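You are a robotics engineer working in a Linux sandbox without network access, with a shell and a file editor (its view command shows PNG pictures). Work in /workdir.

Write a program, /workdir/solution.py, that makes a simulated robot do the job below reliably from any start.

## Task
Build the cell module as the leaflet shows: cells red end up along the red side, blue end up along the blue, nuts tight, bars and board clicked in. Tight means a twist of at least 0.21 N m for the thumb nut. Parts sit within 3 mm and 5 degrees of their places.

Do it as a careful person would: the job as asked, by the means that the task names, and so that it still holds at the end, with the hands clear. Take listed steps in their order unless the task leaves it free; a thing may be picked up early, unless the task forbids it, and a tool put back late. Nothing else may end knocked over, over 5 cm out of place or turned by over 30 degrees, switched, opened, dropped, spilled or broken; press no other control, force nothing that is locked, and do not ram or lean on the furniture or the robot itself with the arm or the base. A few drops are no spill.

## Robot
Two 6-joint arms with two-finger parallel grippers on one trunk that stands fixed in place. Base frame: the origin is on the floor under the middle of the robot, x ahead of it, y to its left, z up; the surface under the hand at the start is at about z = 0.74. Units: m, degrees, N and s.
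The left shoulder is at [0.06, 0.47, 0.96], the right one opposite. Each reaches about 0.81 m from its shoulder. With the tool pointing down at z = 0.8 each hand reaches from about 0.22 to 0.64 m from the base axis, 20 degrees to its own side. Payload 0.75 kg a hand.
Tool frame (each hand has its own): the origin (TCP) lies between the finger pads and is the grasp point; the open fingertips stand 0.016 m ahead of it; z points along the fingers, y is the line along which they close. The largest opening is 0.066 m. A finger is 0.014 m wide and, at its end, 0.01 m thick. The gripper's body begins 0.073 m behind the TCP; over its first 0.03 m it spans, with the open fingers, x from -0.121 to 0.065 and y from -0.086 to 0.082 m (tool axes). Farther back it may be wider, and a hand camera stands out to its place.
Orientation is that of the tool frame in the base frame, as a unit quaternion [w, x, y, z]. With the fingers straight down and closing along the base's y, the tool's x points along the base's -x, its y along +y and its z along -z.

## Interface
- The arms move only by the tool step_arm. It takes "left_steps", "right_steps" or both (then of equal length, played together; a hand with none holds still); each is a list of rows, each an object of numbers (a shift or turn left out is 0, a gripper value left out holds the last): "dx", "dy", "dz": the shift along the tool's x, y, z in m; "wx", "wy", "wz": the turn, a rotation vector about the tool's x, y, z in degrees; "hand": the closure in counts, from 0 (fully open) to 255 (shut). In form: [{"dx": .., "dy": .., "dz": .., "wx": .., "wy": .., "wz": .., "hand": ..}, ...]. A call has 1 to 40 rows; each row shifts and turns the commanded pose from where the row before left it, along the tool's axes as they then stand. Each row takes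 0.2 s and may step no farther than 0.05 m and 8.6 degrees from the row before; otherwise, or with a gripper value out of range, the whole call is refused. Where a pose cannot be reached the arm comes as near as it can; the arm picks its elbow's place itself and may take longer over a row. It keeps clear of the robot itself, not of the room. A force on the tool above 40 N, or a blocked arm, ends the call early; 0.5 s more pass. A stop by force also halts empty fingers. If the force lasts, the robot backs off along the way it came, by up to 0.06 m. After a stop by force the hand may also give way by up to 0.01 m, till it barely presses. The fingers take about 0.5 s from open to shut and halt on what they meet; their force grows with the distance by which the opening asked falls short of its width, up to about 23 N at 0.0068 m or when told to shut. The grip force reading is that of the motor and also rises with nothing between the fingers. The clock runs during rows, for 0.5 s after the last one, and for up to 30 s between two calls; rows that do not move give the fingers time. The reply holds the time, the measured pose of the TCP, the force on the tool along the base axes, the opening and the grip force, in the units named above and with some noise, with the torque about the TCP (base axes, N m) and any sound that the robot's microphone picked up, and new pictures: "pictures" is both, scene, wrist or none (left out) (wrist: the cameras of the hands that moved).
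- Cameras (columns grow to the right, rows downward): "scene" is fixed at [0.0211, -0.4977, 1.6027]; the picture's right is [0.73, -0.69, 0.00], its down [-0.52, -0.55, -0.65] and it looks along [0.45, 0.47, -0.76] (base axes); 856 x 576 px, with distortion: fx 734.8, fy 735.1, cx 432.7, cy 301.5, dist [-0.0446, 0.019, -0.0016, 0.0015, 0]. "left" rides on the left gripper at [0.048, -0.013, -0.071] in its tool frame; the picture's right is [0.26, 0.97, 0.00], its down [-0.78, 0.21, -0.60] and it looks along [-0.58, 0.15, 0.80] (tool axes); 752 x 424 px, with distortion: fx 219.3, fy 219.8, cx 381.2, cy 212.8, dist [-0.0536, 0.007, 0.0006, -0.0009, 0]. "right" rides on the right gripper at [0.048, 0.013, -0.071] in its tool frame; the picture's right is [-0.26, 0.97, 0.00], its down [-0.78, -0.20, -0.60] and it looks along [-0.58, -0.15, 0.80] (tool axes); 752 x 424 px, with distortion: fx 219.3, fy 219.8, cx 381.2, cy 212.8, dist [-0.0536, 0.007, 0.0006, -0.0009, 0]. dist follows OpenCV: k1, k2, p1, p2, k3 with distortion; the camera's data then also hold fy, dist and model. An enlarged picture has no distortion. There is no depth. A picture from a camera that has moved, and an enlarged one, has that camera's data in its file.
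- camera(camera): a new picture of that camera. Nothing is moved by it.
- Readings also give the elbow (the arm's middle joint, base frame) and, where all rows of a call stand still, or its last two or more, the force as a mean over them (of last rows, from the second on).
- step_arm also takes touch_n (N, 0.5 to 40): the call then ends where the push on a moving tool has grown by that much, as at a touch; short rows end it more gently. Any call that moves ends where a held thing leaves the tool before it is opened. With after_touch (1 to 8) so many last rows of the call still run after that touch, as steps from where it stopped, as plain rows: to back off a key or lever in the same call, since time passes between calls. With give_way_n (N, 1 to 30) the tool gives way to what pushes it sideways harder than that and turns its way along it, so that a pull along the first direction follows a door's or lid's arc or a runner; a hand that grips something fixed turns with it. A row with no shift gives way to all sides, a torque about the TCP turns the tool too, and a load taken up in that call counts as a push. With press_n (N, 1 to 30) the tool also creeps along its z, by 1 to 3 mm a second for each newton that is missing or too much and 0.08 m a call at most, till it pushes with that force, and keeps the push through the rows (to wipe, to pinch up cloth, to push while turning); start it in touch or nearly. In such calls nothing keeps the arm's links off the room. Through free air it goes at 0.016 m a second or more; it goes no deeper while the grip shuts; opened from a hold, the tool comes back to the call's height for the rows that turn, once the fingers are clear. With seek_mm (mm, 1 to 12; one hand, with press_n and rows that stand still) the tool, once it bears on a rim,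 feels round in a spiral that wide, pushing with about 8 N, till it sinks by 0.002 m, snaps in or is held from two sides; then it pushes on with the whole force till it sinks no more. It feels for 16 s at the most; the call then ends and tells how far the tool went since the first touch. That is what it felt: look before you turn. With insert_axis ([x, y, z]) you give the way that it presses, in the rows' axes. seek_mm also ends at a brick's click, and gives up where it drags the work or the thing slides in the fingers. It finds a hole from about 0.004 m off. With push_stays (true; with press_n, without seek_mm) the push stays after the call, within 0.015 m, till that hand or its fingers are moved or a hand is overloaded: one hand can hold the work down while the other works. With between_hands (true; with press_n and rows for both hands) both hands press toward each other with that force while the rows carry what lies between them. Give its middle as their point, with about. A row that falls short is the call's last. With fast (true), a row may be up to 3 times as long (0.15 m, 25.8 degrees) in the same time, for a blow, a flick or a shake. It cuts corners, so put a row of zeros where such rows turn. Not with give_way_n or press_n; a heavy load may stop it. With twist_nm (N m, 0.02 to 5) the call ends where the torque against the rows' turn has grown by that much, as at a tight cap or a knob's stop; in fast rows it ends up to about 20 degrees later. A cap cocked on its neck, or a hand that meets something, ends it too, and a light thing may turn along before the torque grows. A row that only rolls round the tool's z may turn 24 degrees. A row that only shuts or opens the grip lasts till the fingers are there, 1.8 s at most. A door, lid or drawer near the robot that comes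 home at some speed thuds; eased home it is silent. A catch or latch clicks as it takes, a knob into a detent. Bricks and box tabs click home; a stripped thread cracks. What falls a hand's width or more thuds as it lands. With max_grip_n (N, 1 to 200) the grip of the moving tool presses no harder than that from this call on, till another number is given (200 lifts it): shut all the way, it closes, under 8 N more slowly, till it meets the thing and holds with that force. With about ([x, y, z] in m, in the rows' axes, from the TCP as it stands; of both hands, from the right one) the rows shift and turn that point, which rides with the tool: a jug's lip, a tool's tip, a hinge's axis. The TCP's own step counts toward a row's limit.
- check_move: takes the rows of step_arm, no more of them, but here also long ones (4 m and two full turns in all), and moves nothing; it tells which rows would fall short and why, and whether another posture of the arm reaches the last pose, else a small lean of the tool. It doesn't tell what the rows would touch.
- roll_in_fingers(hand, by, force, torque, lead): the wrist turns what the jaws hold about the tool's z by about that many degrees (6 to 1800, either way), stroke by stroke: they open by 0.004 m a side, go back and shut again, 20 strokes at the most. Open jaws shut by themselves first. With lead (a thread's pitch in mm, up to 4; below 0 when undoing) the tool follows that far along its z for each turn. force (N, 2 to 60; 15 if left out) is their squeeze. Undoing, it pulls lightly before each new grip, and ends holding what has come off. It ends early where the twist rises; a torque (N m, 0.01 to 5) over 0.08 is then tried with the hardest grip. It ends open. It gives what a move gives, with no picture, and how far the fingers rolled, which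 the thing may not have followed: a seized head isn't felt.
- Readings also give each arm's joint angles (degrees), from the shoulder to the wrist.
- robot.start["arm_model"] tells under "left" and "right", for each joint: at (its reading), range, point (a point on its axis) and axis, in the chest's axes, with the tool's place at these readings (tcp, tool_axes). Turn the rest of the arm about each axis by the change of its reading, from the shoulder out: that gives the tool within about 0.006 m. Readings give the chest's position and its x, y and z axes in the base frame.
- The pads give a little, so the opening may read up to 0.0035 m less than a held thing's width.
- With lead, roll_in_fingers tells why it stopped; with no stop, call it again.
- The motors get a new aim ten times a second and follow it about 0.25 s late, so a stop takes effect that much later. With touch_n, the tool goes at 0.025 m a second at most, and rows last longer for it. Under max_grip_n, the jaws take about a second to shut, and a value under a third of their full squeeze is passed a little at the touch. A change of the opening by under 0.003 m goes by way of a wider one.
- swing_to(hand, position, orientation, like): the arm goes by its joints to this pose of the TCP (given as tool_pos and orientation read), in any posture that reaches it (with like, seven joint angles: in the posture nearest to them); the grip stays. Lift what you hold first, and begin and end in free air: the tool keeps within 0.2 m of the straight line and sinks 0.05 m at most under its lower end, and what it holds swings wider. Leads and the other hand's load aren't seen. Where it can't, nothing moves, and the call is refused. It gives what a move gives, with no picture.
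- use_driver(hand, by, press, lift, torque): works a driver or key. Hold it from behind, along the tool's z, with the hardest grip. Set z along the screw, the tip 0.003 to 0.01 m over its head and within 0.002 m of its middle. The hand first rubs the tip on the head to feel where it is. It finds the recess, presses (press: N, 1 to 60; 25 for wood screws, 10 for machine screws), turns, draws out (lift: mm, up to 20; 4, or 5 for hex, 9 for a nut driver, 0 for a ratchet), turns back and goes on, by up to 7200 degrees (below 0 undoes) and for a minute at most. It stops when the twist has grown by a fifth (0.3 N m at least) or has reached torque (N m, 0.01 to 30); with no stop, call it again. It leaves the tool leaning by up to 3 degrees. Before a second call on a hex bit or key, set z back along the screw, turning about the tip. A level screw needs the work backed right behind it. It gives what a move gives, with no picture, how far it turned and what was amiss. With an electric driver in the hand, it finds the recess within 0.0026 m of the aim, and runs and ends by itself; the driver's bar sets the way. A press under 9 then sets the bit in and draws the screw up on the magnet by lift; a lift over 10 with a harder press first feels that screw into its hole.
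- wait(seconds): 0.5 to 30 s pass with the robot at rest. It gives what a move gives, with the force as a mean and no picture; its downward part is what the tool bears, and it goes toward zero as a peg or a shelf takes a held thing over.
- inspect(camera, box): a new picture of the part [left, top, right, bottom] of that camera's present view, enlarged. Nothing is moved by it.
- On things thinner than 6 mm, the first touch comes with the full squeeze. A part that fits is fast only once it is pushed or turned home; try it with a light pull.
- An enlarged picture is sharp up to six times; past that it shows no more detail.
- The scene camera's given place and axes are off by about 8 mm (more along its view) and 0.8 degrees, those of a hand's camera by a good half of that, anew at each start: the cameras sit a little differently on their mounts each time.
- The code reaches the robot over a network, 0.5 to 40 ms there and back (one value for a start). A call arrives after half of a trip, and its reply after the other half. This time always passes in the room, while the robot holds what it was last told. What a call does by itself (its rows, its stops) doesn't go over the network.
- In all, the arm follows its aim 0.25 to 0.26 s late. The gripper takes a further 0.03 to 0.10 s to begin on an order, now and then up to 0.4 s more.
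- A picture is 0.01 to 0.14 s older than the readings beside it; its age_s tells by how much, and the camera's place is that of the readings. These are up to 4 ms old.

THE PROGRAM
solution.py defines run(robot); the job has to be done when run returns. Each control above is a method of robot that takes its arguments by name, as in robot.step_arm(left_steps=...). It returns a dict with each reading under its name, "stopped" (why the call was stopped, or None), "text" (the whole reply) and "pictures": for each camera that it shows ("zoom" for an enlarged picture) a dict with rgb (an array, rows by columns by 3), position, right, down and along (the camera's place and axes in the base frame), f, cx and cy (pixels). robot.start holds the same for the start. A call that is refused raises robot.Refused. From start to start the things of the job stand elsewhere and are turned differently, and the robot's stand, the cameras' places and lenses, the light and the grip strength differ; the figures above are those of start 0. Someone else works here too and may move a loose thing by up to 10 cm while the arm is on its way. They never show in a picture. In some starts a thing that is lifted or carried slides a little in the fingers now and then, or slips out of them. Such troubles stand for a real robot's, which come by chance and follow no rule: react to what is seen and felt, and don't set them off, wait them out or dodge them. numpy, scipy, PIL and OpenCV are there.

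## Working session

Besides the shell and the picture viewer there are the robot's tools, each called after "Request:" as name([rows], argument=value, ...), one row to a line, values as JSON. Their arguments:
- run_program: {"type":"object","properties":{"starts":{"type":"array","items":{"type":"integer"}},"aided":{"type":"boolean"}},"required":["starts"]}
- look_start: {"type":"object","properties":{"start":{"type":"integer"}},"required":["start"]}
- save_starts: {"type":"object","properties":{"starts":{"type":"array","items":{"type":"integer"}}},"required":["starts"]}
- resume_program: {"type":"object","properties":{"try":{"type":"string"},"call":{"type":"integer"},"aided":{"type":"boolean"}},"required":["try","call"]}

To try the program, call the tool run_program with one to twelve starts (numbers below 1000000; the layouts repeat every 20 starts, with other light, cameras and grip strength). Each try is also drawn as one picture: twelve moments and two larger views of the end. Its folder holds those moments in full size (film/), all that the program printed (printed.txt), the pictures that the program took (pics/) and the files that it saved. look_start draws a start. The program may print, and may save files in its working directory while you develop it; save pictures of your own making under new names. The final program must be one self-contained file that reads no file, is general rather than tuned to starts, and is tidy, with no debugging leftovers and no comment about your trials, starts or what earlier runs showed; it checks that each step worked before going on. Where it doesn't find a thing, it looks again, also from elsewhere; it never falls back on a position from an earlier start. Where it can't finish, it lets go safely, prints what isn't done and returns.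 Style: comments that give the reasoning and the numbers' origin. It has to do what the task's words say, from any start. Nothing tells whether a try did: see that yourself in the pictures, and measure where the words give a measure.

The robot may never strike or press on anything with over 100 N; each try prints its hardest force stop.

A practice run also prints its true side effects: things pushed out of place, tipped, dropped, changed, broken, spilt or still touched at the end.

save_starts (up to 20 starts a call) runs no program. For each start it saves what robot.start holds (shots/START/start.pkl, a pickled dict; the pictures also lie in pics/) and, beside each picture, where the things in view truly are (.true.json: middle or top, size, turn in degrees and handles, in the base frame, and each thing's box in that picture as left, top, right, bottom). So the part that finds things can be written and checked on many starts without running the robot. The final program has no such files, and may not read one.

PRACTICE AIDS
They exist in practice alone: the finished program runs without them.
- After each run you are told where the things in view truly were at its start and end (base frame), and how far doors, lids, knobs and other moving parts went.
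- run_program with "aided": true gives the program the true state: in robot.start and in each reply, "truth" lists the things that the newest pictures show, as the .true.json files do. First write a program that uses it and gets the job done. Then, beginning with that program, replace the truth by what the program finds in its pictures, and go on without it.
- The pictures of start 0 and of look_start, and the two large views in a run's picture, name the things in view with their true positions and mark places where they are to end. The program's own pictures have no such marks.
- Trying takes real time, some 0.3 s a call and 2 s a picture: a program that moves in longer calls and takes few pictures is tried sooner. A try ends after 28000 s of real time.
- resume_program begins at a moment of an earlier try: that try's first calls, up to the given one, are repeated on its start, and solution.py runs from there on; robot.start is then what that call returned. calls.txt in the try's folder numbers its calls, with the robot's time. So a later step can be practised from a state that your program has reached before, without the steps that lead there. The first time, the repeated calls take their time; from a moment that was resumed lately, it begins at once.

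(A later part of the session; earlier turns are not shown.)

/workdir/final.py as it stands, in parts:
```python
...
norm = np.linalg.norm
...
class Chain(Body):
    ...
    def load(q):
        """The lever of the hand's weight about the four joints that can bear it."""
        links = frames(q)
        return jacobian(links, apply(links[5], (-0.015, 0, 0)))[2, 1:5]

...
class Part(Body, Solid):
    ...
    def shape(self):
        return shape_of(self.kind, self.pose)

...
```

View /workdir/runs/032_start302/film.png

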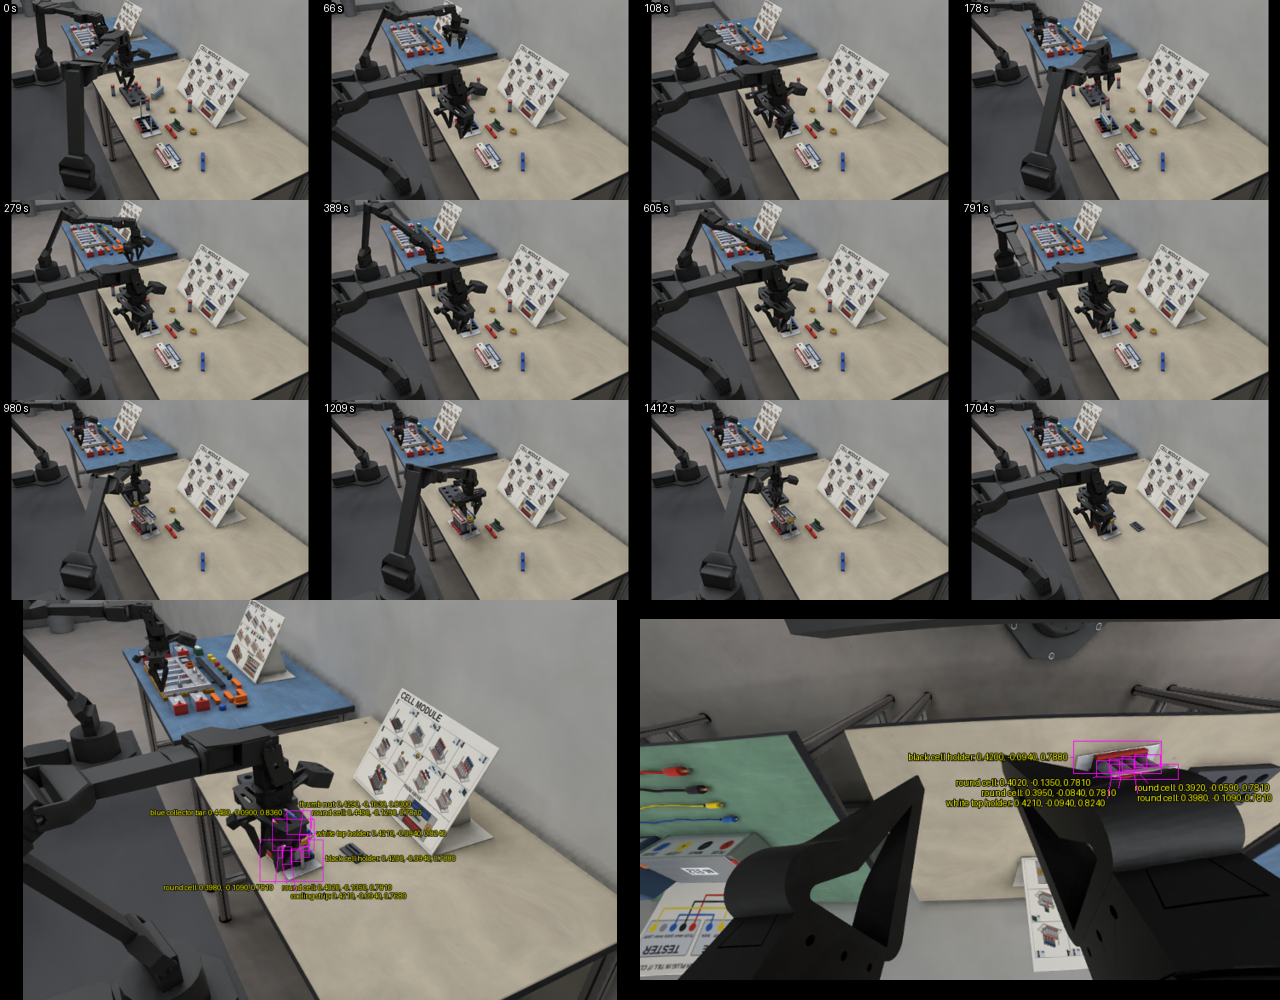

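```bash
cd /workdir && ls shots | head -30 | tr '\n' ' '; cat runs/032_start302/pics/978_zoom.json | cut -c1-600; echo; ls shots/2 shots/2/pics; python - <<'EOF'
import json
d=json.load(open('/workdir/shots/2/pics/000_scene.true.json'))
print(str(d)[:600])
EOF
grep -c swing_to runs/032_start3*/calls.txt; grep swing_to runs/032_start302/calls.txt | tr '\n' ';'
```

```text
0 1 10 11 12 13 14 15 16 17 18 19 2 3 4 5 6 7 8 9 {"position": [0.4203, -0.2081, 0.9293], "right": [-0.9926, 0.1187, -0.022], "down": [0.081, 0.7905, 0.607], "along": [0.0894, 0.6008, -0.7944], "f": 325.7, "cx": 376.1, "cy": 348.1, "age_s": 0.05}

shots/2:
pics
start.pkl

shots/2/pics:
000_left.json
000_left.png
000_left.true.json
000_right.json
000_right.png
000_right.true.json
000_scene.json
000_scene.png
000_scene.true.json
{'time_s': 0.0, 'things': [{'name': 'black cell holder', 'centre': [0.436, -0.086, 0.788], 'size': [0.172, 0.092, 0.097], 'yaw': -93.0, 'tilt': 0, 'foot_top_z': [0.74, 0.837], 'box': [428, 258, 512, 366]}, {'name': 'round cell', 'centre': [0.378, 0.261, 0.775], 'size': [0.021, 0.021, 0.07], 'yaw': 169.0, 'tilt': 0, 'foot_top_z': [0.74, 0.81], 'box': [426, 463, 441, 503]}, {'name': 'round cell', 'centre': [0.452, 0.225, 0.78], 'size': [0.021, 0.021, 0.07], 'yaw': -90.0, 'tilt': 0, 'foot_top_z': [0.745, 0.815], 'box': [386, 426, 402, 461]}, {'name': 'round cell', 'centre': [0.452, 0.175, 0.78], 
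runs/032_start300/calls.txt:2
runs/032_start301/calls.txt:2
runs/032_start302/calls.txt:2
runs/032_start303/calls.txt:2
runs/032_start304/calls.txt:2
runs/032_start305/calls.txt:2
runs/032_start306/calls.txt:2
runs/032_start307/calls.txt:2
runs/032_start308/calls.txt:2
runs/032_start309/calls.txt:2
runs/032_start310/calls.txt:2
runs/032_start311/calls.txt:2
1 0.8 s swing_to;3 6.6 s swing_to;
```

```bash
cd /workdir && cat > dev/polarity.py <<'EOF'
"""contact sheet: for each try, the module just before the top is fetched, and the last picture"""
import sys,glob,json,re,cv2,numpy as np
run=sys.argv[1];tiles=[];ends=[]
for d in sorted(glob.glob(f'/workdir/runs/{run}_start*')):
    s=int(d.split('start')[1])
    th={}
    for f in glob.glob(f'/workdir/shots/{s%20}/pics/*.true.json'):
        for t in json.load(open(f))['things']: th[t['name']]=np.array(t['centre'])
    pics=sorted(glob.glob(d+'/pics/*_zoom.json'),key=lambda f:int(f.split('/')[-1].split('_')[0]))
    cams=[json.load(open(f)) for f in pics]
    def px(c,p):
        v=p-np.array(c['position']);z=v@c['along']
        return np.array([c['cx']+c['f']*(v@c['right'])/z,c['cy']+c['f']*(v@c['down'])/z]),z
    hold=th['black cell holder']+[0,0,0.025]
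    # best picture: most red and blue near the holder with no white top; judged by eye afterwards
    top=th['white top holder']
    k=[i for i,c in enumerate(cams) if np.linalg.norm((np.array(c['position'])-top)[:2])<0.09 and c['position'][2]<0.9 and i>len(cams)*0.4]
    k=k[0]
    j=max(i for i in range(k) if np.linalg.norm((np.array(cams[i]['position'])-hold)[:2])<0.16 and cams[i]['position'][2]<0.97)
    for i,out in((j,tiles),(len(cams)-1,ends)):
        im=cv2.imread(pics[i].replace('.json','.png'));im=cv2.resize(im,(456,257),interpolation=cv2.INTER_AREA)
        cv2.putText(im,f'{s} #'+pics[i].split('/')[-1].split('_')[0],(5,18),0,.6,(0,255,255),2);out.append(im)
for name,t in(('a',tiles),('b',ends)):
    while len(t)%3:t.append(t[0]*0)
    cv2.imwrite(f'/workdir/v/{name}.png',np.vstack([np.hstack(t[i:i+3]) for i in range(0,len(t),3)]))
EOF
python dev/polarity.py 032
```

```text
(no output)
```

View /workdir/v/a.png

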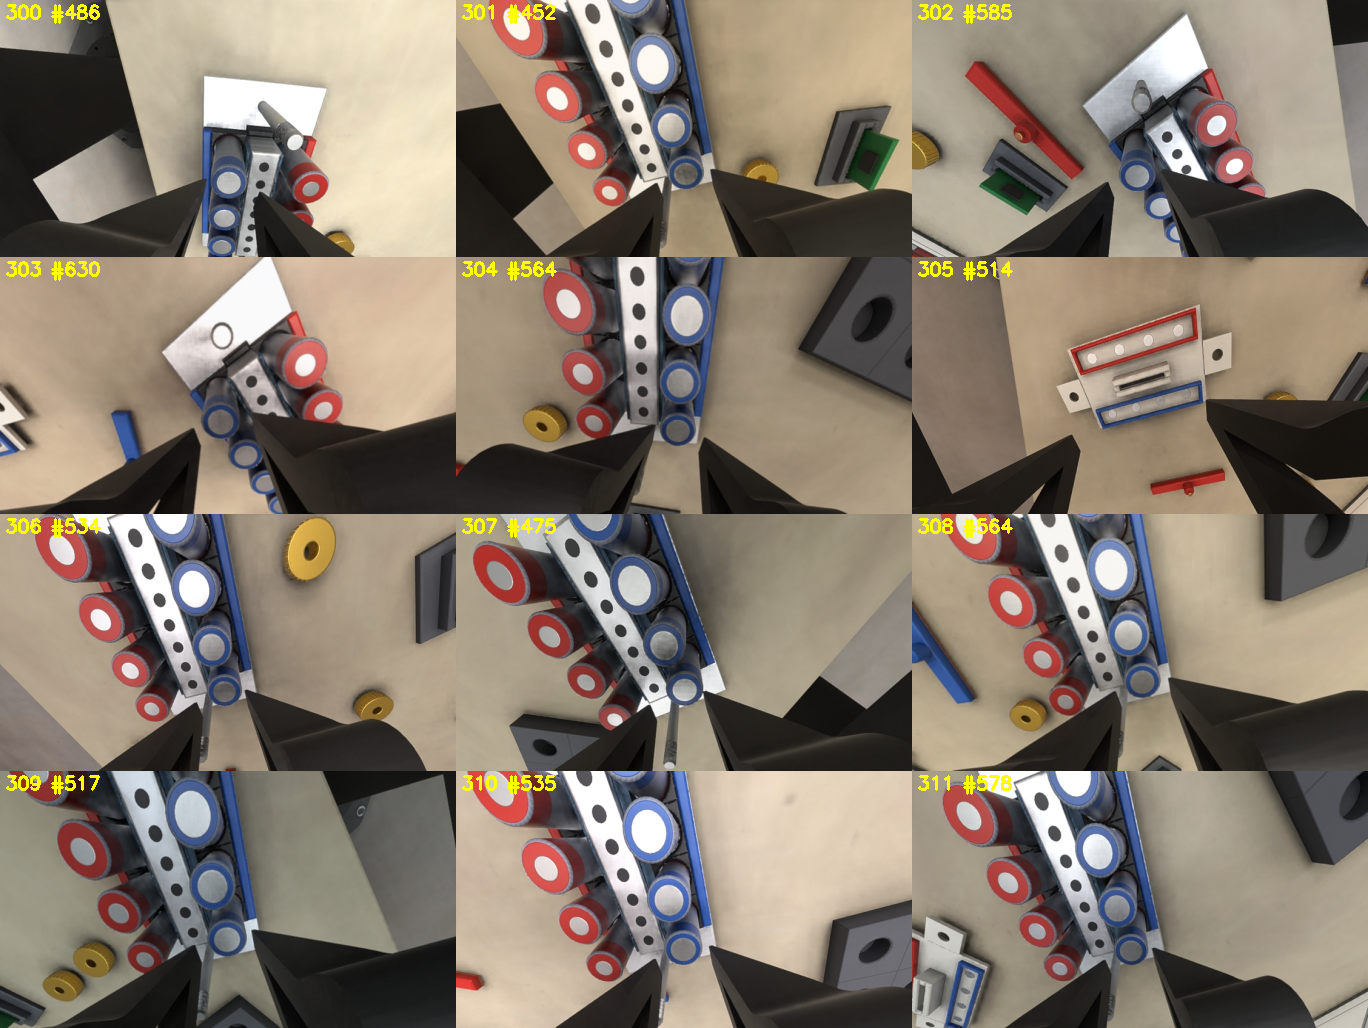

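View /workdir/v/b.png

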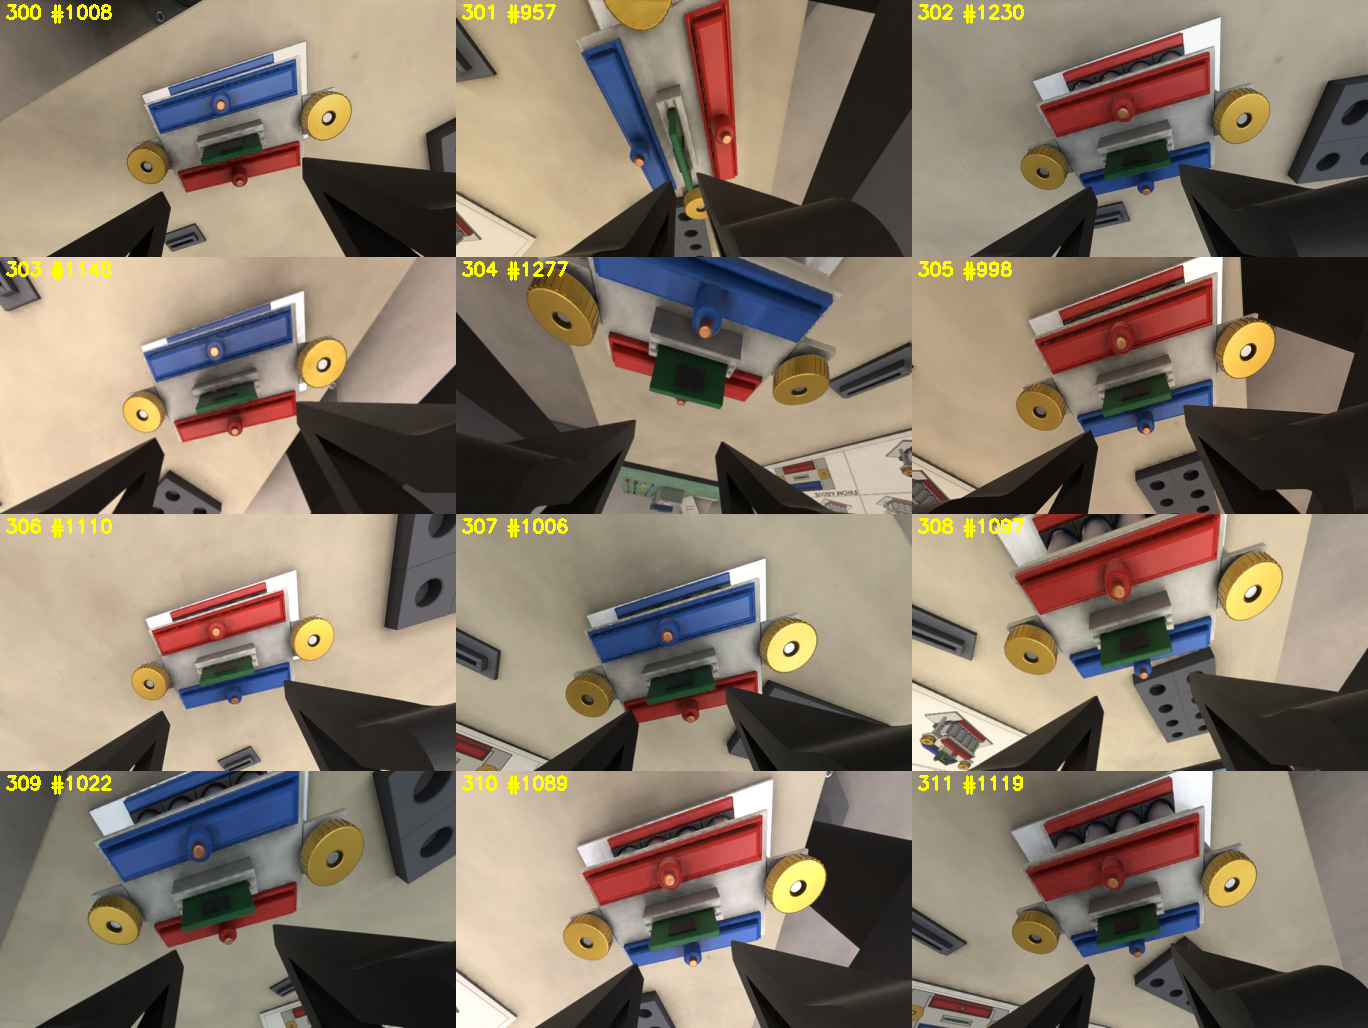

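```bash
cd /workdir && python - <<'EOF'
import glob,json,re,numpy as np
d='/workdir/runs/032_start302'
calls=[l.split() for l in open(d+'/calls.txt')]
insp=[(int(c[0]),float(c[1])) for c in calls if c[3]=='inspect']
pics=sorted(glob.glob(d+'/pics/*_zoom.json'),key=lambda f:int(f.split('/')[-1].split('_')[0]))
print(len(insp),len(pics))
prev=0
out=[]
for (n,t),f in zip(insp,pics):
    c=json.load(open(f))
    out.append('%s c%d+%d t%.0f %s'%(f.split('/')[-1].split('_')[0],n,n-prev,t,' '.join('%d'%(x*1000) for x in c['position'])));prev=n
for i in range(0,len(out),4): print(' | '.join(o.ljust(34) for o in out[i:i+4]))
EOF
```

```text
208 208
006 c5+5 t9 303 -94 1083           | 009 c7+2 t19 484 -164 1053         | 012 c9+2 t25 514 -273 1076         | 014 c11+2 t29 438 -217 1079       
017 c13+2 t34 238 -72 1030         | 020 c15+2 t42 491 -187 1037        | 025 c18+3 t57 303 94 1084          | 027 c20+2 t61 478 167 1055        
030 c22+2 t66 510 273 1079         | 032 c24+2 t69 436 224 1084         | 035 c26+2 t73 240 80 1036          | 038 c28+2 t79 489 200 1033        
042 c31+3 t89 540 116 934          | 044 c33+2 t92 542 117 858          | 051 c39+6 t98 543 117 848          | 057 c43+4 t108 331 -11 908        
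066 c51+8 t117 332 -12 866         | 073 c56+5 t135 327 -136 957        | 075 c58+2 t138 326 -135 883        | 081 c63+5 t143 328 -136 872       
085 c67+4 t151 421 -130 909        | 088 c69+2 t152 422 -130 883        | 095 c76+7 t158 421 -127 868        | 099 c79+3 t162 420 -131 882       
112 c91+12 t171 420 -129 854       | 116 c95+4 t175 420 -130 892        | 123 c100+5 t190 394 264 975        | 125 c102+2 t193 396 263 901       
130 c107+5 t199 398 265 895        | 135 c111+4 t209 348 -37 968        | 138 c114+3 t212 351 -42 889        | 144 c119+5 t216 353 -40 884       
147 c122+3 t220 354 -37 892        | 158 c132+10 t228 353 -37 871       | 162 c136+4 t232 353 -35 903        | 167 c140+4 t240 580 240 966       
169 c142+2 t242 580 240 893        | 175 c148+6 t249 578 241 874        | 180 c152+4 t256 405 10 959         | 183 c155+3 t260 403 8 887         
195 c166+11 t268 407 9 861         | 199 c170+4 t272 407 11 889         | 204 c174+4 t280 474 262 994        | 206 c176+2 t283 474 261 918       
211 c181+5 t288 475 265 905        | 216 c185+4 t296 309 39 952         | 224 c193+8 t304 309 39 911         | 230 c198+5 t324 304 -31 983       
232 c200+2 t327 305 -33 913        | 238 c205+5 t333 304 -32 904        | 242 c209+4 t339 384 -138 972       | 245 c212+3 t343 385 -137 906      
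258 c224+12 t352 388 -133 883      | 261 c227+3 t357 388 -133 906       | 273 c239+12 t366 387 -134 880      | 278 c243+4 t371 388 -137 914      
283 c248+5 t386 335 277 986        | 286 c250+2 t389 331 277 912        | 291 c255+5 t394 332 277 907        | 295 c259+4 t405 311 40 951        
305 c268+9 t414 309 40 912         | 311 c273+5 t436 304 -33 979        | 313 c275+2 t439 303 -32 909        | 318 c280+5 t445 305 -32 901       
322 c284+4 t453 471 -300 945       | 332 c293+9 t463 473 -300 908       | 336 c297+4 t468 474 -302 984       | 338 c299+2 t471 474 -300 908      
343 c304+5 t477 471 -301 904       | 348 c308+4 t485 411 -170 972       | 351 c311+3 t488 410 -171 909       | 363 c323+12 t498 410 -166 882     
367 c327+4 t502 413 -167 918       | 373 c332+5 t520 464 193 990        | 375 c334+2 t523 463 193 918        | 380 c339+5 t529 462 194 908       
383 c342+3 t538 341 107 1080       | 386 c344+2 t544 324 -162 1061      | 388 c346+2 t545 324 -138 1065      | 397 c355+9 t567 447 -90 971       
400 c358+3 t570 451 -91 905        | 411 c368+10 t579 447 -87 883       | 415 c372+4 t583 448 -86 920        | 420 c377+5 t602 409 199 994       
423 c379+2 t605 409 199 917        | 428 c384+5 t611 408 199 910        | 431 c387+3 t620 341 108 1082       | 433 c389+2 t626 326 -161 1067     
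435 c391+2 t627 322 -135 1069      | 445 c400+9 t647 442 -113 975       | 448 c403+3 t651 443 -115 909       | 459 c414+11 t660 437 -111 881     
463 c418+4 t664 438 -112 916       | 469 c423+5 t685 450 91 968         | 471 c425+2 t688 450 89 889         | 476 c430+5 t694 450 89 882        
479 c433+3 t704 341 90 1099        | 481 c435+2 t709 327 -167 1068      | 483 c437+2 t711 325 -138 1072      | 493 c446+9 t731 441 -142 974      
496 c449+3 t734 441 -142 912       | 508 c461+12 t744 436 -137 887      | 512 c465+4 t748 438 -137 923       | 517 c469+4 t755 605 -98 920       
519 c471+2 t758 604 -97 848        | 524 c476+5 t763 606 -97 838        | 527 c479+3 t770 378 -109 1106      | 529 c481+2 t777 222 23 1065       
531 c483+2 t778 244 8 1079         | 541 c492+9 t800 310 41 954         | 549 c500+8 t808 309 41 919         | 554 c505+5 t828 303 -35 978       
556 c507+2 t831 304 -32 909        | 562 c512+5 t836 303 -34 899        | 566 c516+4 t843 430 -163 972       | 569 c519+3 t846 432 -162 905      
581 c531+12 t856 428 -158 879      | 585 c535+4 t860 428 -158 914       | 589 c539+4 t868 385 -310 951       | 591 c541+2 t870 382 -311 878      
596 c546+5 t876 385 -310 871       | 601 c550+4 t885 391 -66 971        | 603 c552+2 t887 389 -67 947        | 618 c567+15 t898 389 -67 910      
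622 c571+4 t902 388 -68 945        | 626 c575+4 t908 392 -45 966        | 633 c582+7 t919 369 -59 996        | 636 c585+3 t925 561 -251 937      
639 c587+2 t928 560 -251 865       | 643 c591+4 t934 575 -298 956       | 645 c593+2 t936 575 -291 865       | 650 c598+5 t942 576 -291 861      
654 c602+4 t949 365 -24 975        | 656 c604+2 t950 363 -21 942        | 663 c611+7 t956 363 -22 923        | 667 c615+4 t960 363 -23 956       
671 c619+4 t967 419 27 964         | 673 c621+2 t969 417 29 937         | 684 c631+10 t984 417 31 934        | 694 c641+10 t999 416 31 939       
704 c651+10 t1014 416 31 940       | 714 c661+10 t1030 416 31 938       | 725 c671+10 t1046 415 32 937       | 735 c681+10 t1061 414 30 930      
745 c691+10 t1076 414 31 931       | 749 c695+4 t1086 540 -72 909       | 752 c697+2 t1089 539 -70 841       | 758 c703+6 t1096 536 -71 828      
762 c707+4 t1106 254 16 877        | 771 c716+9 t1115 255 21 838        | 775 c720+4 t1124 338 -12 946       | 777 c722+2 t1126 337 -11 872      
782 c727+5 t1131 337 -14 860       | 786 c731+4 t1140 411 -207 973      | 788 c733+2 t1141 413 -210 944      | 799 c743+10 t1149 410 -208 922    
803 c747+4 t1153 411 -207 958      | 807 c751+4 t1157 418 -210 964      | 809 c753+2 t1160 419 -209 935      | 819 c763+10 t1176 419 -209 938    
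829 c773+10 t1192 419 -208 939     | 840 c783+10 t1209 420 -207 936     | 850 c793+10 t1225 419 -208 935     | 860 c803+10 t1241 419 -207 932    
870 c813+10 t1258 418 -208 933     | 913 c855+42 t1300 419 -208 932     | 957 c898+43 t1343 420 -207 931     | 978 c919+21 t1362 420 -208 929    
982 c923+4 t1374 418 29 959        | 984 c925+2 t1376 416 30 931        | 1046 c986+61 t1427 415 30 931      | 1050 c990+4 t1438 420 -210 955    
1052 c992+2 t1440 421 -209 928     | 1062 c1002+10 t1450 424 -209 929   | 1066 c1006+4 t1458 478 -169 949    | 1068 c1008+2 t1461 474 -169 873   
1073 c1013+5 t1466 476 -167 868    | 1077 c1017+4 t1473 343 -86 966     | 1079 c1019+2 t1475 344 -86 940     | 1089 c1029+10 t1484 345 -86 921   
1093 c1032+3 t1489 384 -77 934     | 1098 c1037+5 t1508 304 -486 902    | 1106 c1045+8 t1524 307 -484 901    | 1118 c1057+12 t1537 306 -485 876  
1121 c1060+3 t1542 310 -442 1064   | 1124 c1063+3 t1547 288 -339 1017   | 1127 c1066+3 t1551 311 -546 1014   | 1130 c1069+3 t1556 255 -520 1010  
1134 c1072+3 t1568 342 -408 950    | 1136 c1074+2 t1571 341 -409 874    | 1141 c1079+5 t1576 345 -409 872    | 1145 c1083+4 t1587 344 -113 964   
1147 c1085+2 t1588 342 -115 935    | 1157 c1095+10 t1597 341 -115 950   | 1161 c1099+4 t1607 442 -99 960     | 1170 c1108+9 t1624 516 -382 945   
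1172 c1110+2 t1627 515 -380 873    | 1177 c1115+5 t1632 517 -381 866    | 1181 c1119+4 t1640 401 -81 963     | 1183 c1121+2 t1642 400 -81 938    
1194 c1131+10 t1651 401 -78 955    | 1198 c1135+4 t1656 401 -79 957     | 1207 c1144+9 t1668 510 -153 951    | 1209 c1146+2 t1671 510 -153 883   
1214 c1151+5 t1676 510 -153 872    | 1218 c1155+4 t1684 360 -87 978     | 1220 c1157+2 t1686 362 -87 951     | 1230 c1167+10 t1695 361 -87 961   
```

```bash
cd /workdir && cat > dev/sheet.py <<'EOF'
import sys,cv2,numpy as np
run=sys.argv[1];t=[]
for a in sys.argv[2:]:
    s,ns=a.split(':')
    for n in ns.split(','):
        im=cv2.imread(f'/workdir/runs/{run}_start{s}/pics/{int(n):03d}_zoom.png');im=cv2.resize(im,(456,257),interpolation=cv2.INTER_AREA)
        cv2.putText(im,f'{s} #{n}',(5,18),0,.6,(0,255,255),2);t.append(im)
while len(t)%3:t.append(t[0]*0)
cv2.imwrite('/workdir/v/a.png',np.vstack([np.hstack(t[i:i+3]) for i in range(0,len(t),3)]))
EOF
python dev/sheet.py 032 302:639,643,1068,1073,1079,1089,1093,1098,1106,1118,1121,1157; sed -n '1008,1060p' runs/032_start302/calls.txt | tr '\n' ';'
```

```text
1008 1460.9 s inspect;1009 1462.8 s step_arm;1010 1463.9 s step_arm;1011 1464.8 s step_arm;1012 1466.4 s step_arm;1013 1466.4 s inspect;1014 1469.3 s step_arm;1015 1471.8 s step_arm;1016 1473.1 s step_arm;1017 1473.1 s inspect;1018 1474.8 s step_arm;1019 1474.8 s inspect;1020 1476.5 s step_arm;1021 1477.2 s step_arm;1022 1477.9 s step_arm;1023 1478.7 s step_arm;1024 1479.4 s step_arm;1025 1480.1 s step_arm;1026 1481.2 s step_arm;1027 1482.7 s step_arm;1028 1483.6 s step_arm;1029 1483.6 s inspect;1030 1487.6 s step_arm;1031 1488.9 s step_arm;1032 1488.9 s inspect;1033 1491.2 s step_arm;1034 1493.2 s step_arm;1035 1505.6 s step_arm;1036 1507.7 s step_arm;1037 1507.8 s inspect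;1038 1510.3 s step_arm;1039 1511.0 s step_arm;1040 1512.0 s step_arm;1041 1512.7 s step_arm;1042 1515.6 s step_arm;1043 1521.5 s step_arm;1044 1523.7 s step_arm;1045 1523.7 s inspect;1046 1528.0 s step_arm;1047 1528.7 s step_arm;1048 1529.4 s step_arm;1049 1530.2 s step_arm;1050 1530.9 s step_arm;1051 1531.6 s step_arm;1052 1532.3 s step_arm;1053 1533.0 s step_arm;1054 1533.8 s step_arm;1055 1535.0 s step_arm;1056 1536.7 s step_arm;1057 1536.8 s inspect;1058 1539.7 s step_arm;1059 1542.5 s step_arm;1060 1542.5 s inspect;
```

View /workdir/v/a.png

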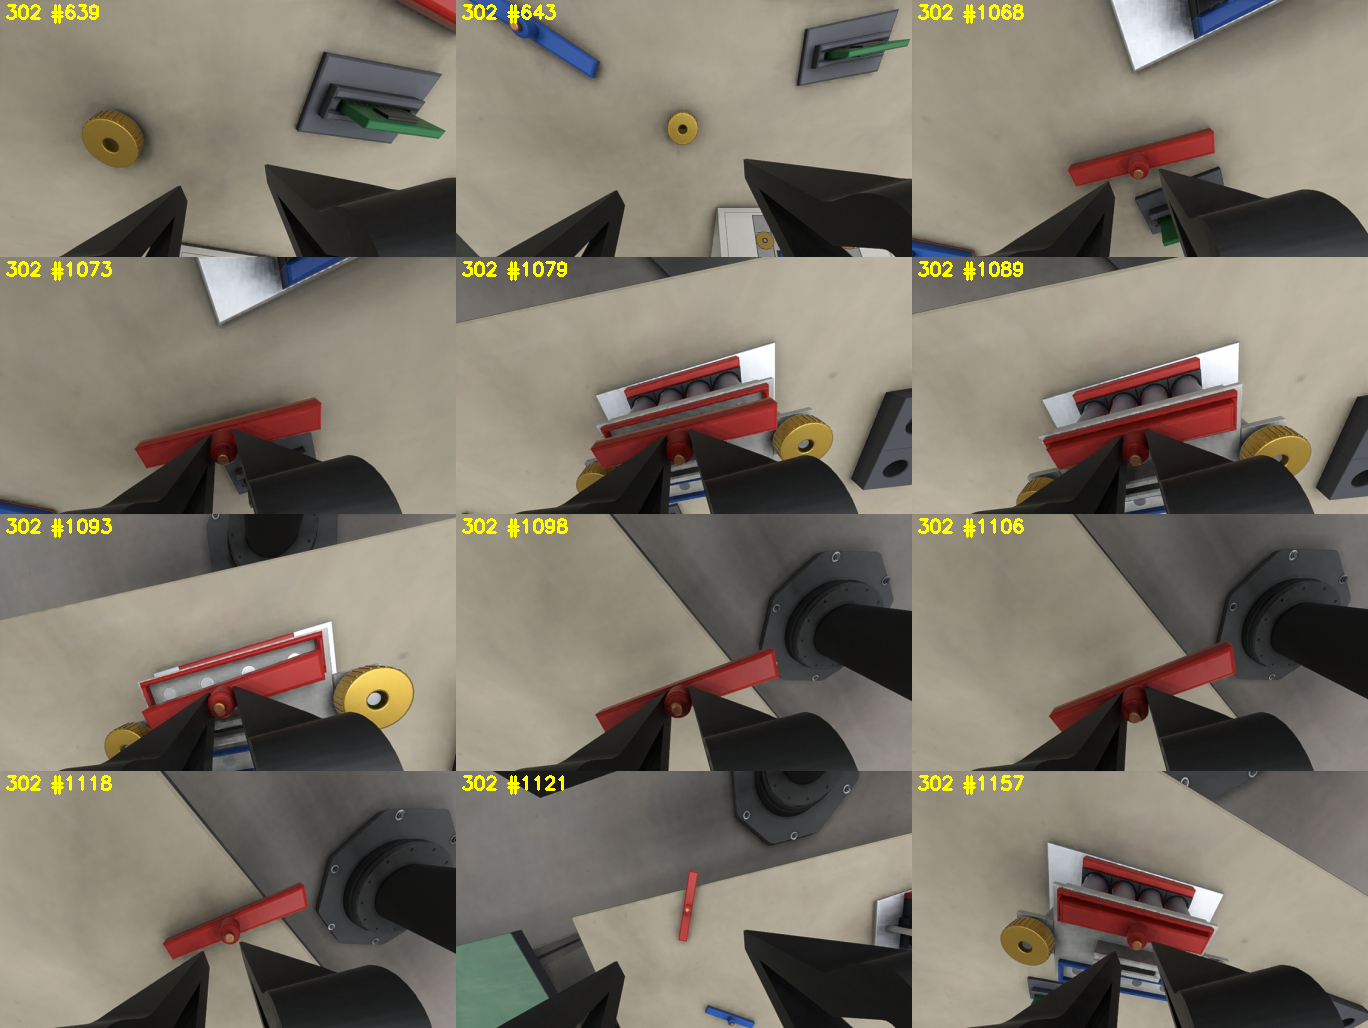

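```bash
cd /workdir && python - <<'EOF'
import json,numpy as np,cv2
d='/workdir/runs/032_start302/pics/'
def onto(n,u,v,z=0.74):
    c=json.load(open(d+f'{n}_zoom.json'));im=cv2.imread(d+f'{n}_zoom.png');k=im.shape[1]/456
    r=np.array(c['right'])*(u*k-c['cx'])/c['f']+np.array(c['down'])*(v*k-c['cy'])/c['f']+np.array(c['along'])
    p=np.array(c['position']);return (p+r*(z-p[2])/r[2]).round(3)
print('edge',onto(1121,573-456,917-771),onto(1121,900-456,836-771),'bar ends',onto(1121,693-456,872-771,0.75),onto(1121,683-456,940-771,0.75))
import glob
for s in range(20):
    th={}
    for f in glob.glob(f'/workdir/shots/{s}/pics/*.true.json'):
        for t in json.load(open(f))['things']: th[(t['name'],tuple(t['centre']))]=t
    print(s,'nearest middle',min(t['centre'][0] for t in th.values()),end='; ')
EOF
cp solution.py /workdir/final_032.py
cat > solution.py <<'EOF'
def run(robot):
    print(robot.start['text'])
EOF
```

```text
edge [ 0.323 -0.648  0.74 ] [ 0.317 -0.179  0.74 ] bar ends [ 0.301 -0.445  0.75 ] [ 0.393 -0.479  0.75 ]
0 nearest middle 0.324; 1 nearest middle 0.274; 2 nearest middle 0.378; 3 nearest middle 0.342; 4 nearest middle 0.338; 5 nearest middle 0.354; 6 nearest middle 0.287; 7 nearest middle 0.336; 8 nearest middle 0.311; 9 nearest middle 0.309; 10 nearest middle 0.333; 11 nearest middle 0.304; 12 nearest middle 0.301; 13 nearest middle 0.388; 14 nearest middle 0.308; 15 nearest middle 0.308; 16 nearest middle 0.308; 17 nearest middle 0.28; 18 nearest middle 0.338; 19 nearest middle 0.279; 
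```

Request:
resume_program(try="032_start302", call=1040)

```text
start 302: the program ran to its end; ended at 1523 s after 0 calls; force stops 1, the hardest at 40 N; side effects: none; picture: runs/033_start302/film.png
truly, at the start (base frame, m): black cell holder middle [0.436, -0.086, 0.788], turned -93.0 degrees; round cell middle [0.378, 0.261, 0.775], turned 169.0 degrees; round cell middle [0.452, 0.225, 0.78], turned -90.0 degrees; round cell middle [0.452, 0.175, 0.78], turned -90.0 degrees; round cell middle [0.501, 0.042, 0.775], turned -5.0 degrees; round cell middle [0.652, 0.225, 0.775], turned -53.0 degrees; round cell middle [0.507, 0.225, 0.78], turned -90.0 degrees; round cell middle [0.507, 0.175, 0.78], turned -90.0 degrees; round cell middle [0.694, -0.071, 0.775], turned 160.0 degrees; cooling strip middle [0.607, 0.145, 0.762], turned -148.0 degrees; white top holder middle [0.431, -0.324, 0.756], turned -90.0 degrees; thumb nut middle [0.609, -0.034, 0.749], turned 128.0 degrees; red collector bar middle [0.522, -0.184, 0.755], turned 90.0 degrees; thumb nut middle [0.615, -0.236, 0.749], turned -76.0 degrees; blue collector bar middle [0.55, -0.418, 0.755], turned 57.0 degrees; green monitor board middle [0.569, -0.16, 0.764], turned -82.0 degrees
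truly, at the end (base frame, m): black cell holder middle [0.421, -0.101, 0.788], turned -85.0 degrees; round cell middle [0.401, -0.142, 0.781], turned -166.0 degrees; round cell middle [0.394, -0.064, 0.781], turned -53.0 degrees; round cell middle [0.444, -0.086, 0.781], turned 137.0 degrees; round cell middle [0.446, -0.112, 0.781], turned 42.0 degrees; round cell middle [0.396, -0.09, 0.781], turned -120.0 degrees; round cell middle [0.398, -0.116, 0.781], turned -68.0 degrees; round cell middle [0.441, -0.06, 0.781], turned 155.0 degrees; round cell middle [0.448, -0.138, 0.781], turned 160.0 degrees; cooling strip middle [0.421, -0.101, 0.768], turned 95.0 degrees; white top holder middle [0.451, -0.355, 0.756], turned -87.0 degrees; thumb nut middle [0.427, -0.171, 0.83], turned 96.0 degrees; red collector bar middle [0.522, -0.184, 0.755], turned 90.0 degrees; thumb nut middle [0.615, -0.236, 0.749], turned -76.0 degrees; blue collector bar middle [0.55, -0.418, 0.755], turned 57.0 degrees; green monitor board middle [0.569, -0.16, 0.764], turned -82.0 degrees
clock: 1523.0
left_tool_pos: [0.267, 0.4234, 1.0294]
left_orientation: [-0.004, 0.104, 0.994, -0.02]
left_ft_force: [-0.1, 0.5, 0.1]
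left_ft_torque: [0.02, -0.01, -0.03]
left_grip_width: 0.0269
left_finger_force: 0.1
left_joint angles: [10.5, -27.5, 0.0, 122.3, 2.3, 85.6, -1.7]
left_elbow: [-0.0283, 0.4841, 1.2539]
right_tool_pos: [0.335, -0.4445, 0.7667]
right_orientation: [0.005, -0.467, 0.884, -0.001]
right_ft_force: [1.0, -0.8, 5.1]
right_ft_torque: [-0.02, 0.3, 0.0]
right_grip_width: 0.0002
right_finger_force: 26.0
right_joint angles: [5.2, 15.4, 0.0, 137.5, 0.3, 26.5, -50.8]
right_elbow: [0.1965, -0.4547, 1.2329]
right joints allow a turn about the tool's z of: [220.0, -120.0]
chest position: [-0.0, -0.0, 0.96]
chest axes: [[1.0, 0.0, 0.0], [0.0, 1.0, 0.0], [0.0, 0.0, 1.0]]
stops so far: 1, the hardest at 40 N
```

```bash
cd /workdir && cp final_032.py solution.py && cat dev/mock.py | head -120; cd dev && (CHECK=1 timeout 550 python mock.py 2 13 3 5 2>&1 | tail -8)
```

```text
"""kinematic dry run of the planner on saved layouts, with the true map and no pictures"""
from tv import *
import sys,traceback
class Mock:
    Refused=Exception
    def __init__(s,st):
        s.start=st;s.p={k:pose_in(st,k) for k in('left','right')};s.w={k:.066 for k in s.p};s.rows=0;s.job=None;s.low=1;s.where=''
    def reply(s):
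        r={'stopped':None,'text':''}
        for k,p in s.p.items():
            r[k+'_tool_pos']=p[:3,3];r[k+'_orientation']=np.roll(Rotation.from_matrix(p[:3,:3]).as_quat(),1);r[k+'_grip_width']=s.w[k];r[k+'_joint angles']=[0]*7
        return r
    def swing_to(s,**k): return s.reply()
    def step_arm(s,**k):
        for side in s.p:
            for row in k.get(side+'_steps',[]):
                d=np.array([row.get(n,0) for n in('dx','dy','dz','wx','wy','wz')]);s.rows+=1
                assert norm(d[:3])<.05 and norm(d[3:])<8.6
                s.p[side]=s.p[side]@pose(turn(d[3:]*DEG),d[:3])
                if 'hand' in row: s.w[side]=.066*(1-row['hand']/255) if row['hand']<255 else s.width
                if CHECK:
                    arm=[a for a in s.job.arms if a.side==side][0]
                    hand=Solid(hand_shape(round(s.w[side]/MM)),s.p[side])
                    obs=[p.snapshot() for p in s.job.world.parts() if p not in(arm.held,arm.other.held,s.part)]
                    c=clearance(hand,obs+[Solid(hand_shape(round(s.w[arm.other.side]/MM)),s.p[arm.other.side])])
                    if c<s.low: s.low=c;s.where=[f.name for f in traceback.extract_stack() if 'p9' in f.filename][-1]+':'+s.kind
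        return s.reply()
import os;CHECK=int(os.environ.get('CHECK',0));TOPPLE=int(os.environ.get('TOPPLE',0))
Arm.BIAS=Arm.BAND=np.zeros(6)
Arm.learn_friction=lambda *a:None
def sink(self,base,force,*a): self.glide(base);self.snaps+=force>10;return 0.
Arm.sink=sink
Arm.view=lambda *a:None;Map.bare=lambda *a:True;Job.check_module=lambda *a:None;Job.screw=lambda s,seat,l:s.draw_near(seat)
Arm.roll=lambda *a:None;Job.confirm=lambda *a:None
Map.study=lambda self,*a,**k:setattr(self,'verdicts',{p:THERE for p in self.parts()});Job.lose=lambda s,p:p.correct(np.r_[s.robot.__dict__.pop('move',np.zeros(3))*.25,0,0,0]);Map.locate=lambda *a,**k:THERE
_c=Job.close_on
def close_on(self,arm,part,grasp,*a): self.robot.width=grasp.width-MM;return _c(self,arm,part,grasp,*a)
Job.close_on=close_on
_t=Job.take
def take(self,arm,part,*a): self.robot.part=part;return _t(self,arm,part,*a)
Job.take=take
def go(i):
    st=pickle.load(open(f'/workdir/shots/{i}/start.pkl','rb'));R=Mock(st);job=R.job=Job(R);out=[];t=time.time();R.part=None
    for p in truth(i): job.world.add(p,np.eye(6)*1e-8)
    def note(self,*a):
        if a[0]=='TROUBLE': out.append(' !%s '%a[1])
        if a[0]=='clear': out.append(' CLEAR %s %.0f'%(a[1][:2],a[2]))
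        if a[0]=='shove': out.append(' SHOVE %s'%np.round(a[-1][:2]*1e3));R.part=min(job.world.parts(a[1]),key=lambda p:norm(p.middle-a[4]));R.move=a[-1]
        if a[0]=='fetch': out.append(' %s:'%(a[1][:2]))
        if a[0]=='deliver': out.append('>%s%d'%(a[1][0],a[2])+('T' if a[4]<a[3] else 'H' if a[3]==np.inf else '(%.0f)'%a[3]*int(a[3]>4)))
    Job.note=note
    if TOPPLE:
        for k in('strip','red bar','board','nut','cell'):
            p=job.world.parts(k)[0];p.local=pose(rz(yaw_of(p.pose)),[*p.pose[:2,3],TABLE])@RESTS[k][-1][0]
            if k=='board':
                if TOPPLE==1: job.world.remove(job.world.parts('stand')[0])
                else: p.local=job.world.parts('stand')[0].pose@shift(0,.04*(-1)**i,0)@pose(rz(i*.1+np.pi*(i%2==0)))@shift(y=.017)@RESTS[k][-1][0]
    Job.survey=Job.search=lambda s:None
    _f=Job.fill
    def fill(s,seat): R.kind=seat.kind;_f(s,seat)
    Job.fill=fill
    try: job.build();job.put_away()
    except Trouble as e: out.append(' STOP %s '%e)
    Job.fill=_f
    print(i,'%.0fs rows %.0fs low %.1f %s'%(time.time()-t,R.rows*.2,R.low/MM,R.where),''.join(out),flush=True)
if __name__=='__main__':
    for i in (map(int,sys.argv[1:]) if sys.argv[1:] else range(20)): go(i)
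2 37s rows 594s low 0.4 insert:cell  st:>l24T st:>r0 ce:>l16 ce:>l24(5) ce:>l0T ce:>r0 ce:>l0T ce:>r0 ce:>l0H>r0 ce:>l0H>r0 ce:>l0H>r0 ce:>r52H>l0T ce:>r0 to:>r0 nu:>r8T nu:>r0 nu:>r40T nu:>r0 re:>r0 bl:>r0 bo:>r8
13 46s rows 505s low 1.3 take:nut  st:>l40T st:>l0 ce:>l0 ce:>l0 ce:>l0 ce:>l0 ce:>l0H>r24 ce:>l0H>r16 ce:>l0H>r8 ce:>l16H>r0 to:>r24(4) nu:>l32T nu:>l0 nu:>r16T nu:>r0 re:>r16(5) bl:>r24(5) bo:>r40(9)
3 40s rows 546s low 3.0 let_go:cell  st:>l32T st:>r0 ce:>r8 ce:>r16 ce:>r16 ce:>l16T ce:>r0 ce:>l0H>r0 ce:>l0H>r0 ce:>l0H>r0 ce:>r24H>l0T ce:>l16T ce:>r0 to:>r0 nu:>r0 nu:>r8T nu:>r0 re:>r0 bl:>r0 bo:>r16
5 39s rows 552s low 0.3 insert:cell  st:>l32T st:>r32T st:>r0 ce:>r16 ce:>l16T ce:>r16 ce:>r24(5) ce:>l16T ce:>r16 ce:>l0H>r0 ce:>l0H>r0 ce:>l0H>r0 ce:>l0H>r0 to:>r0 nu:>r0 nu:>r0 re:>r0 bl:>r8 bo:>r8
```

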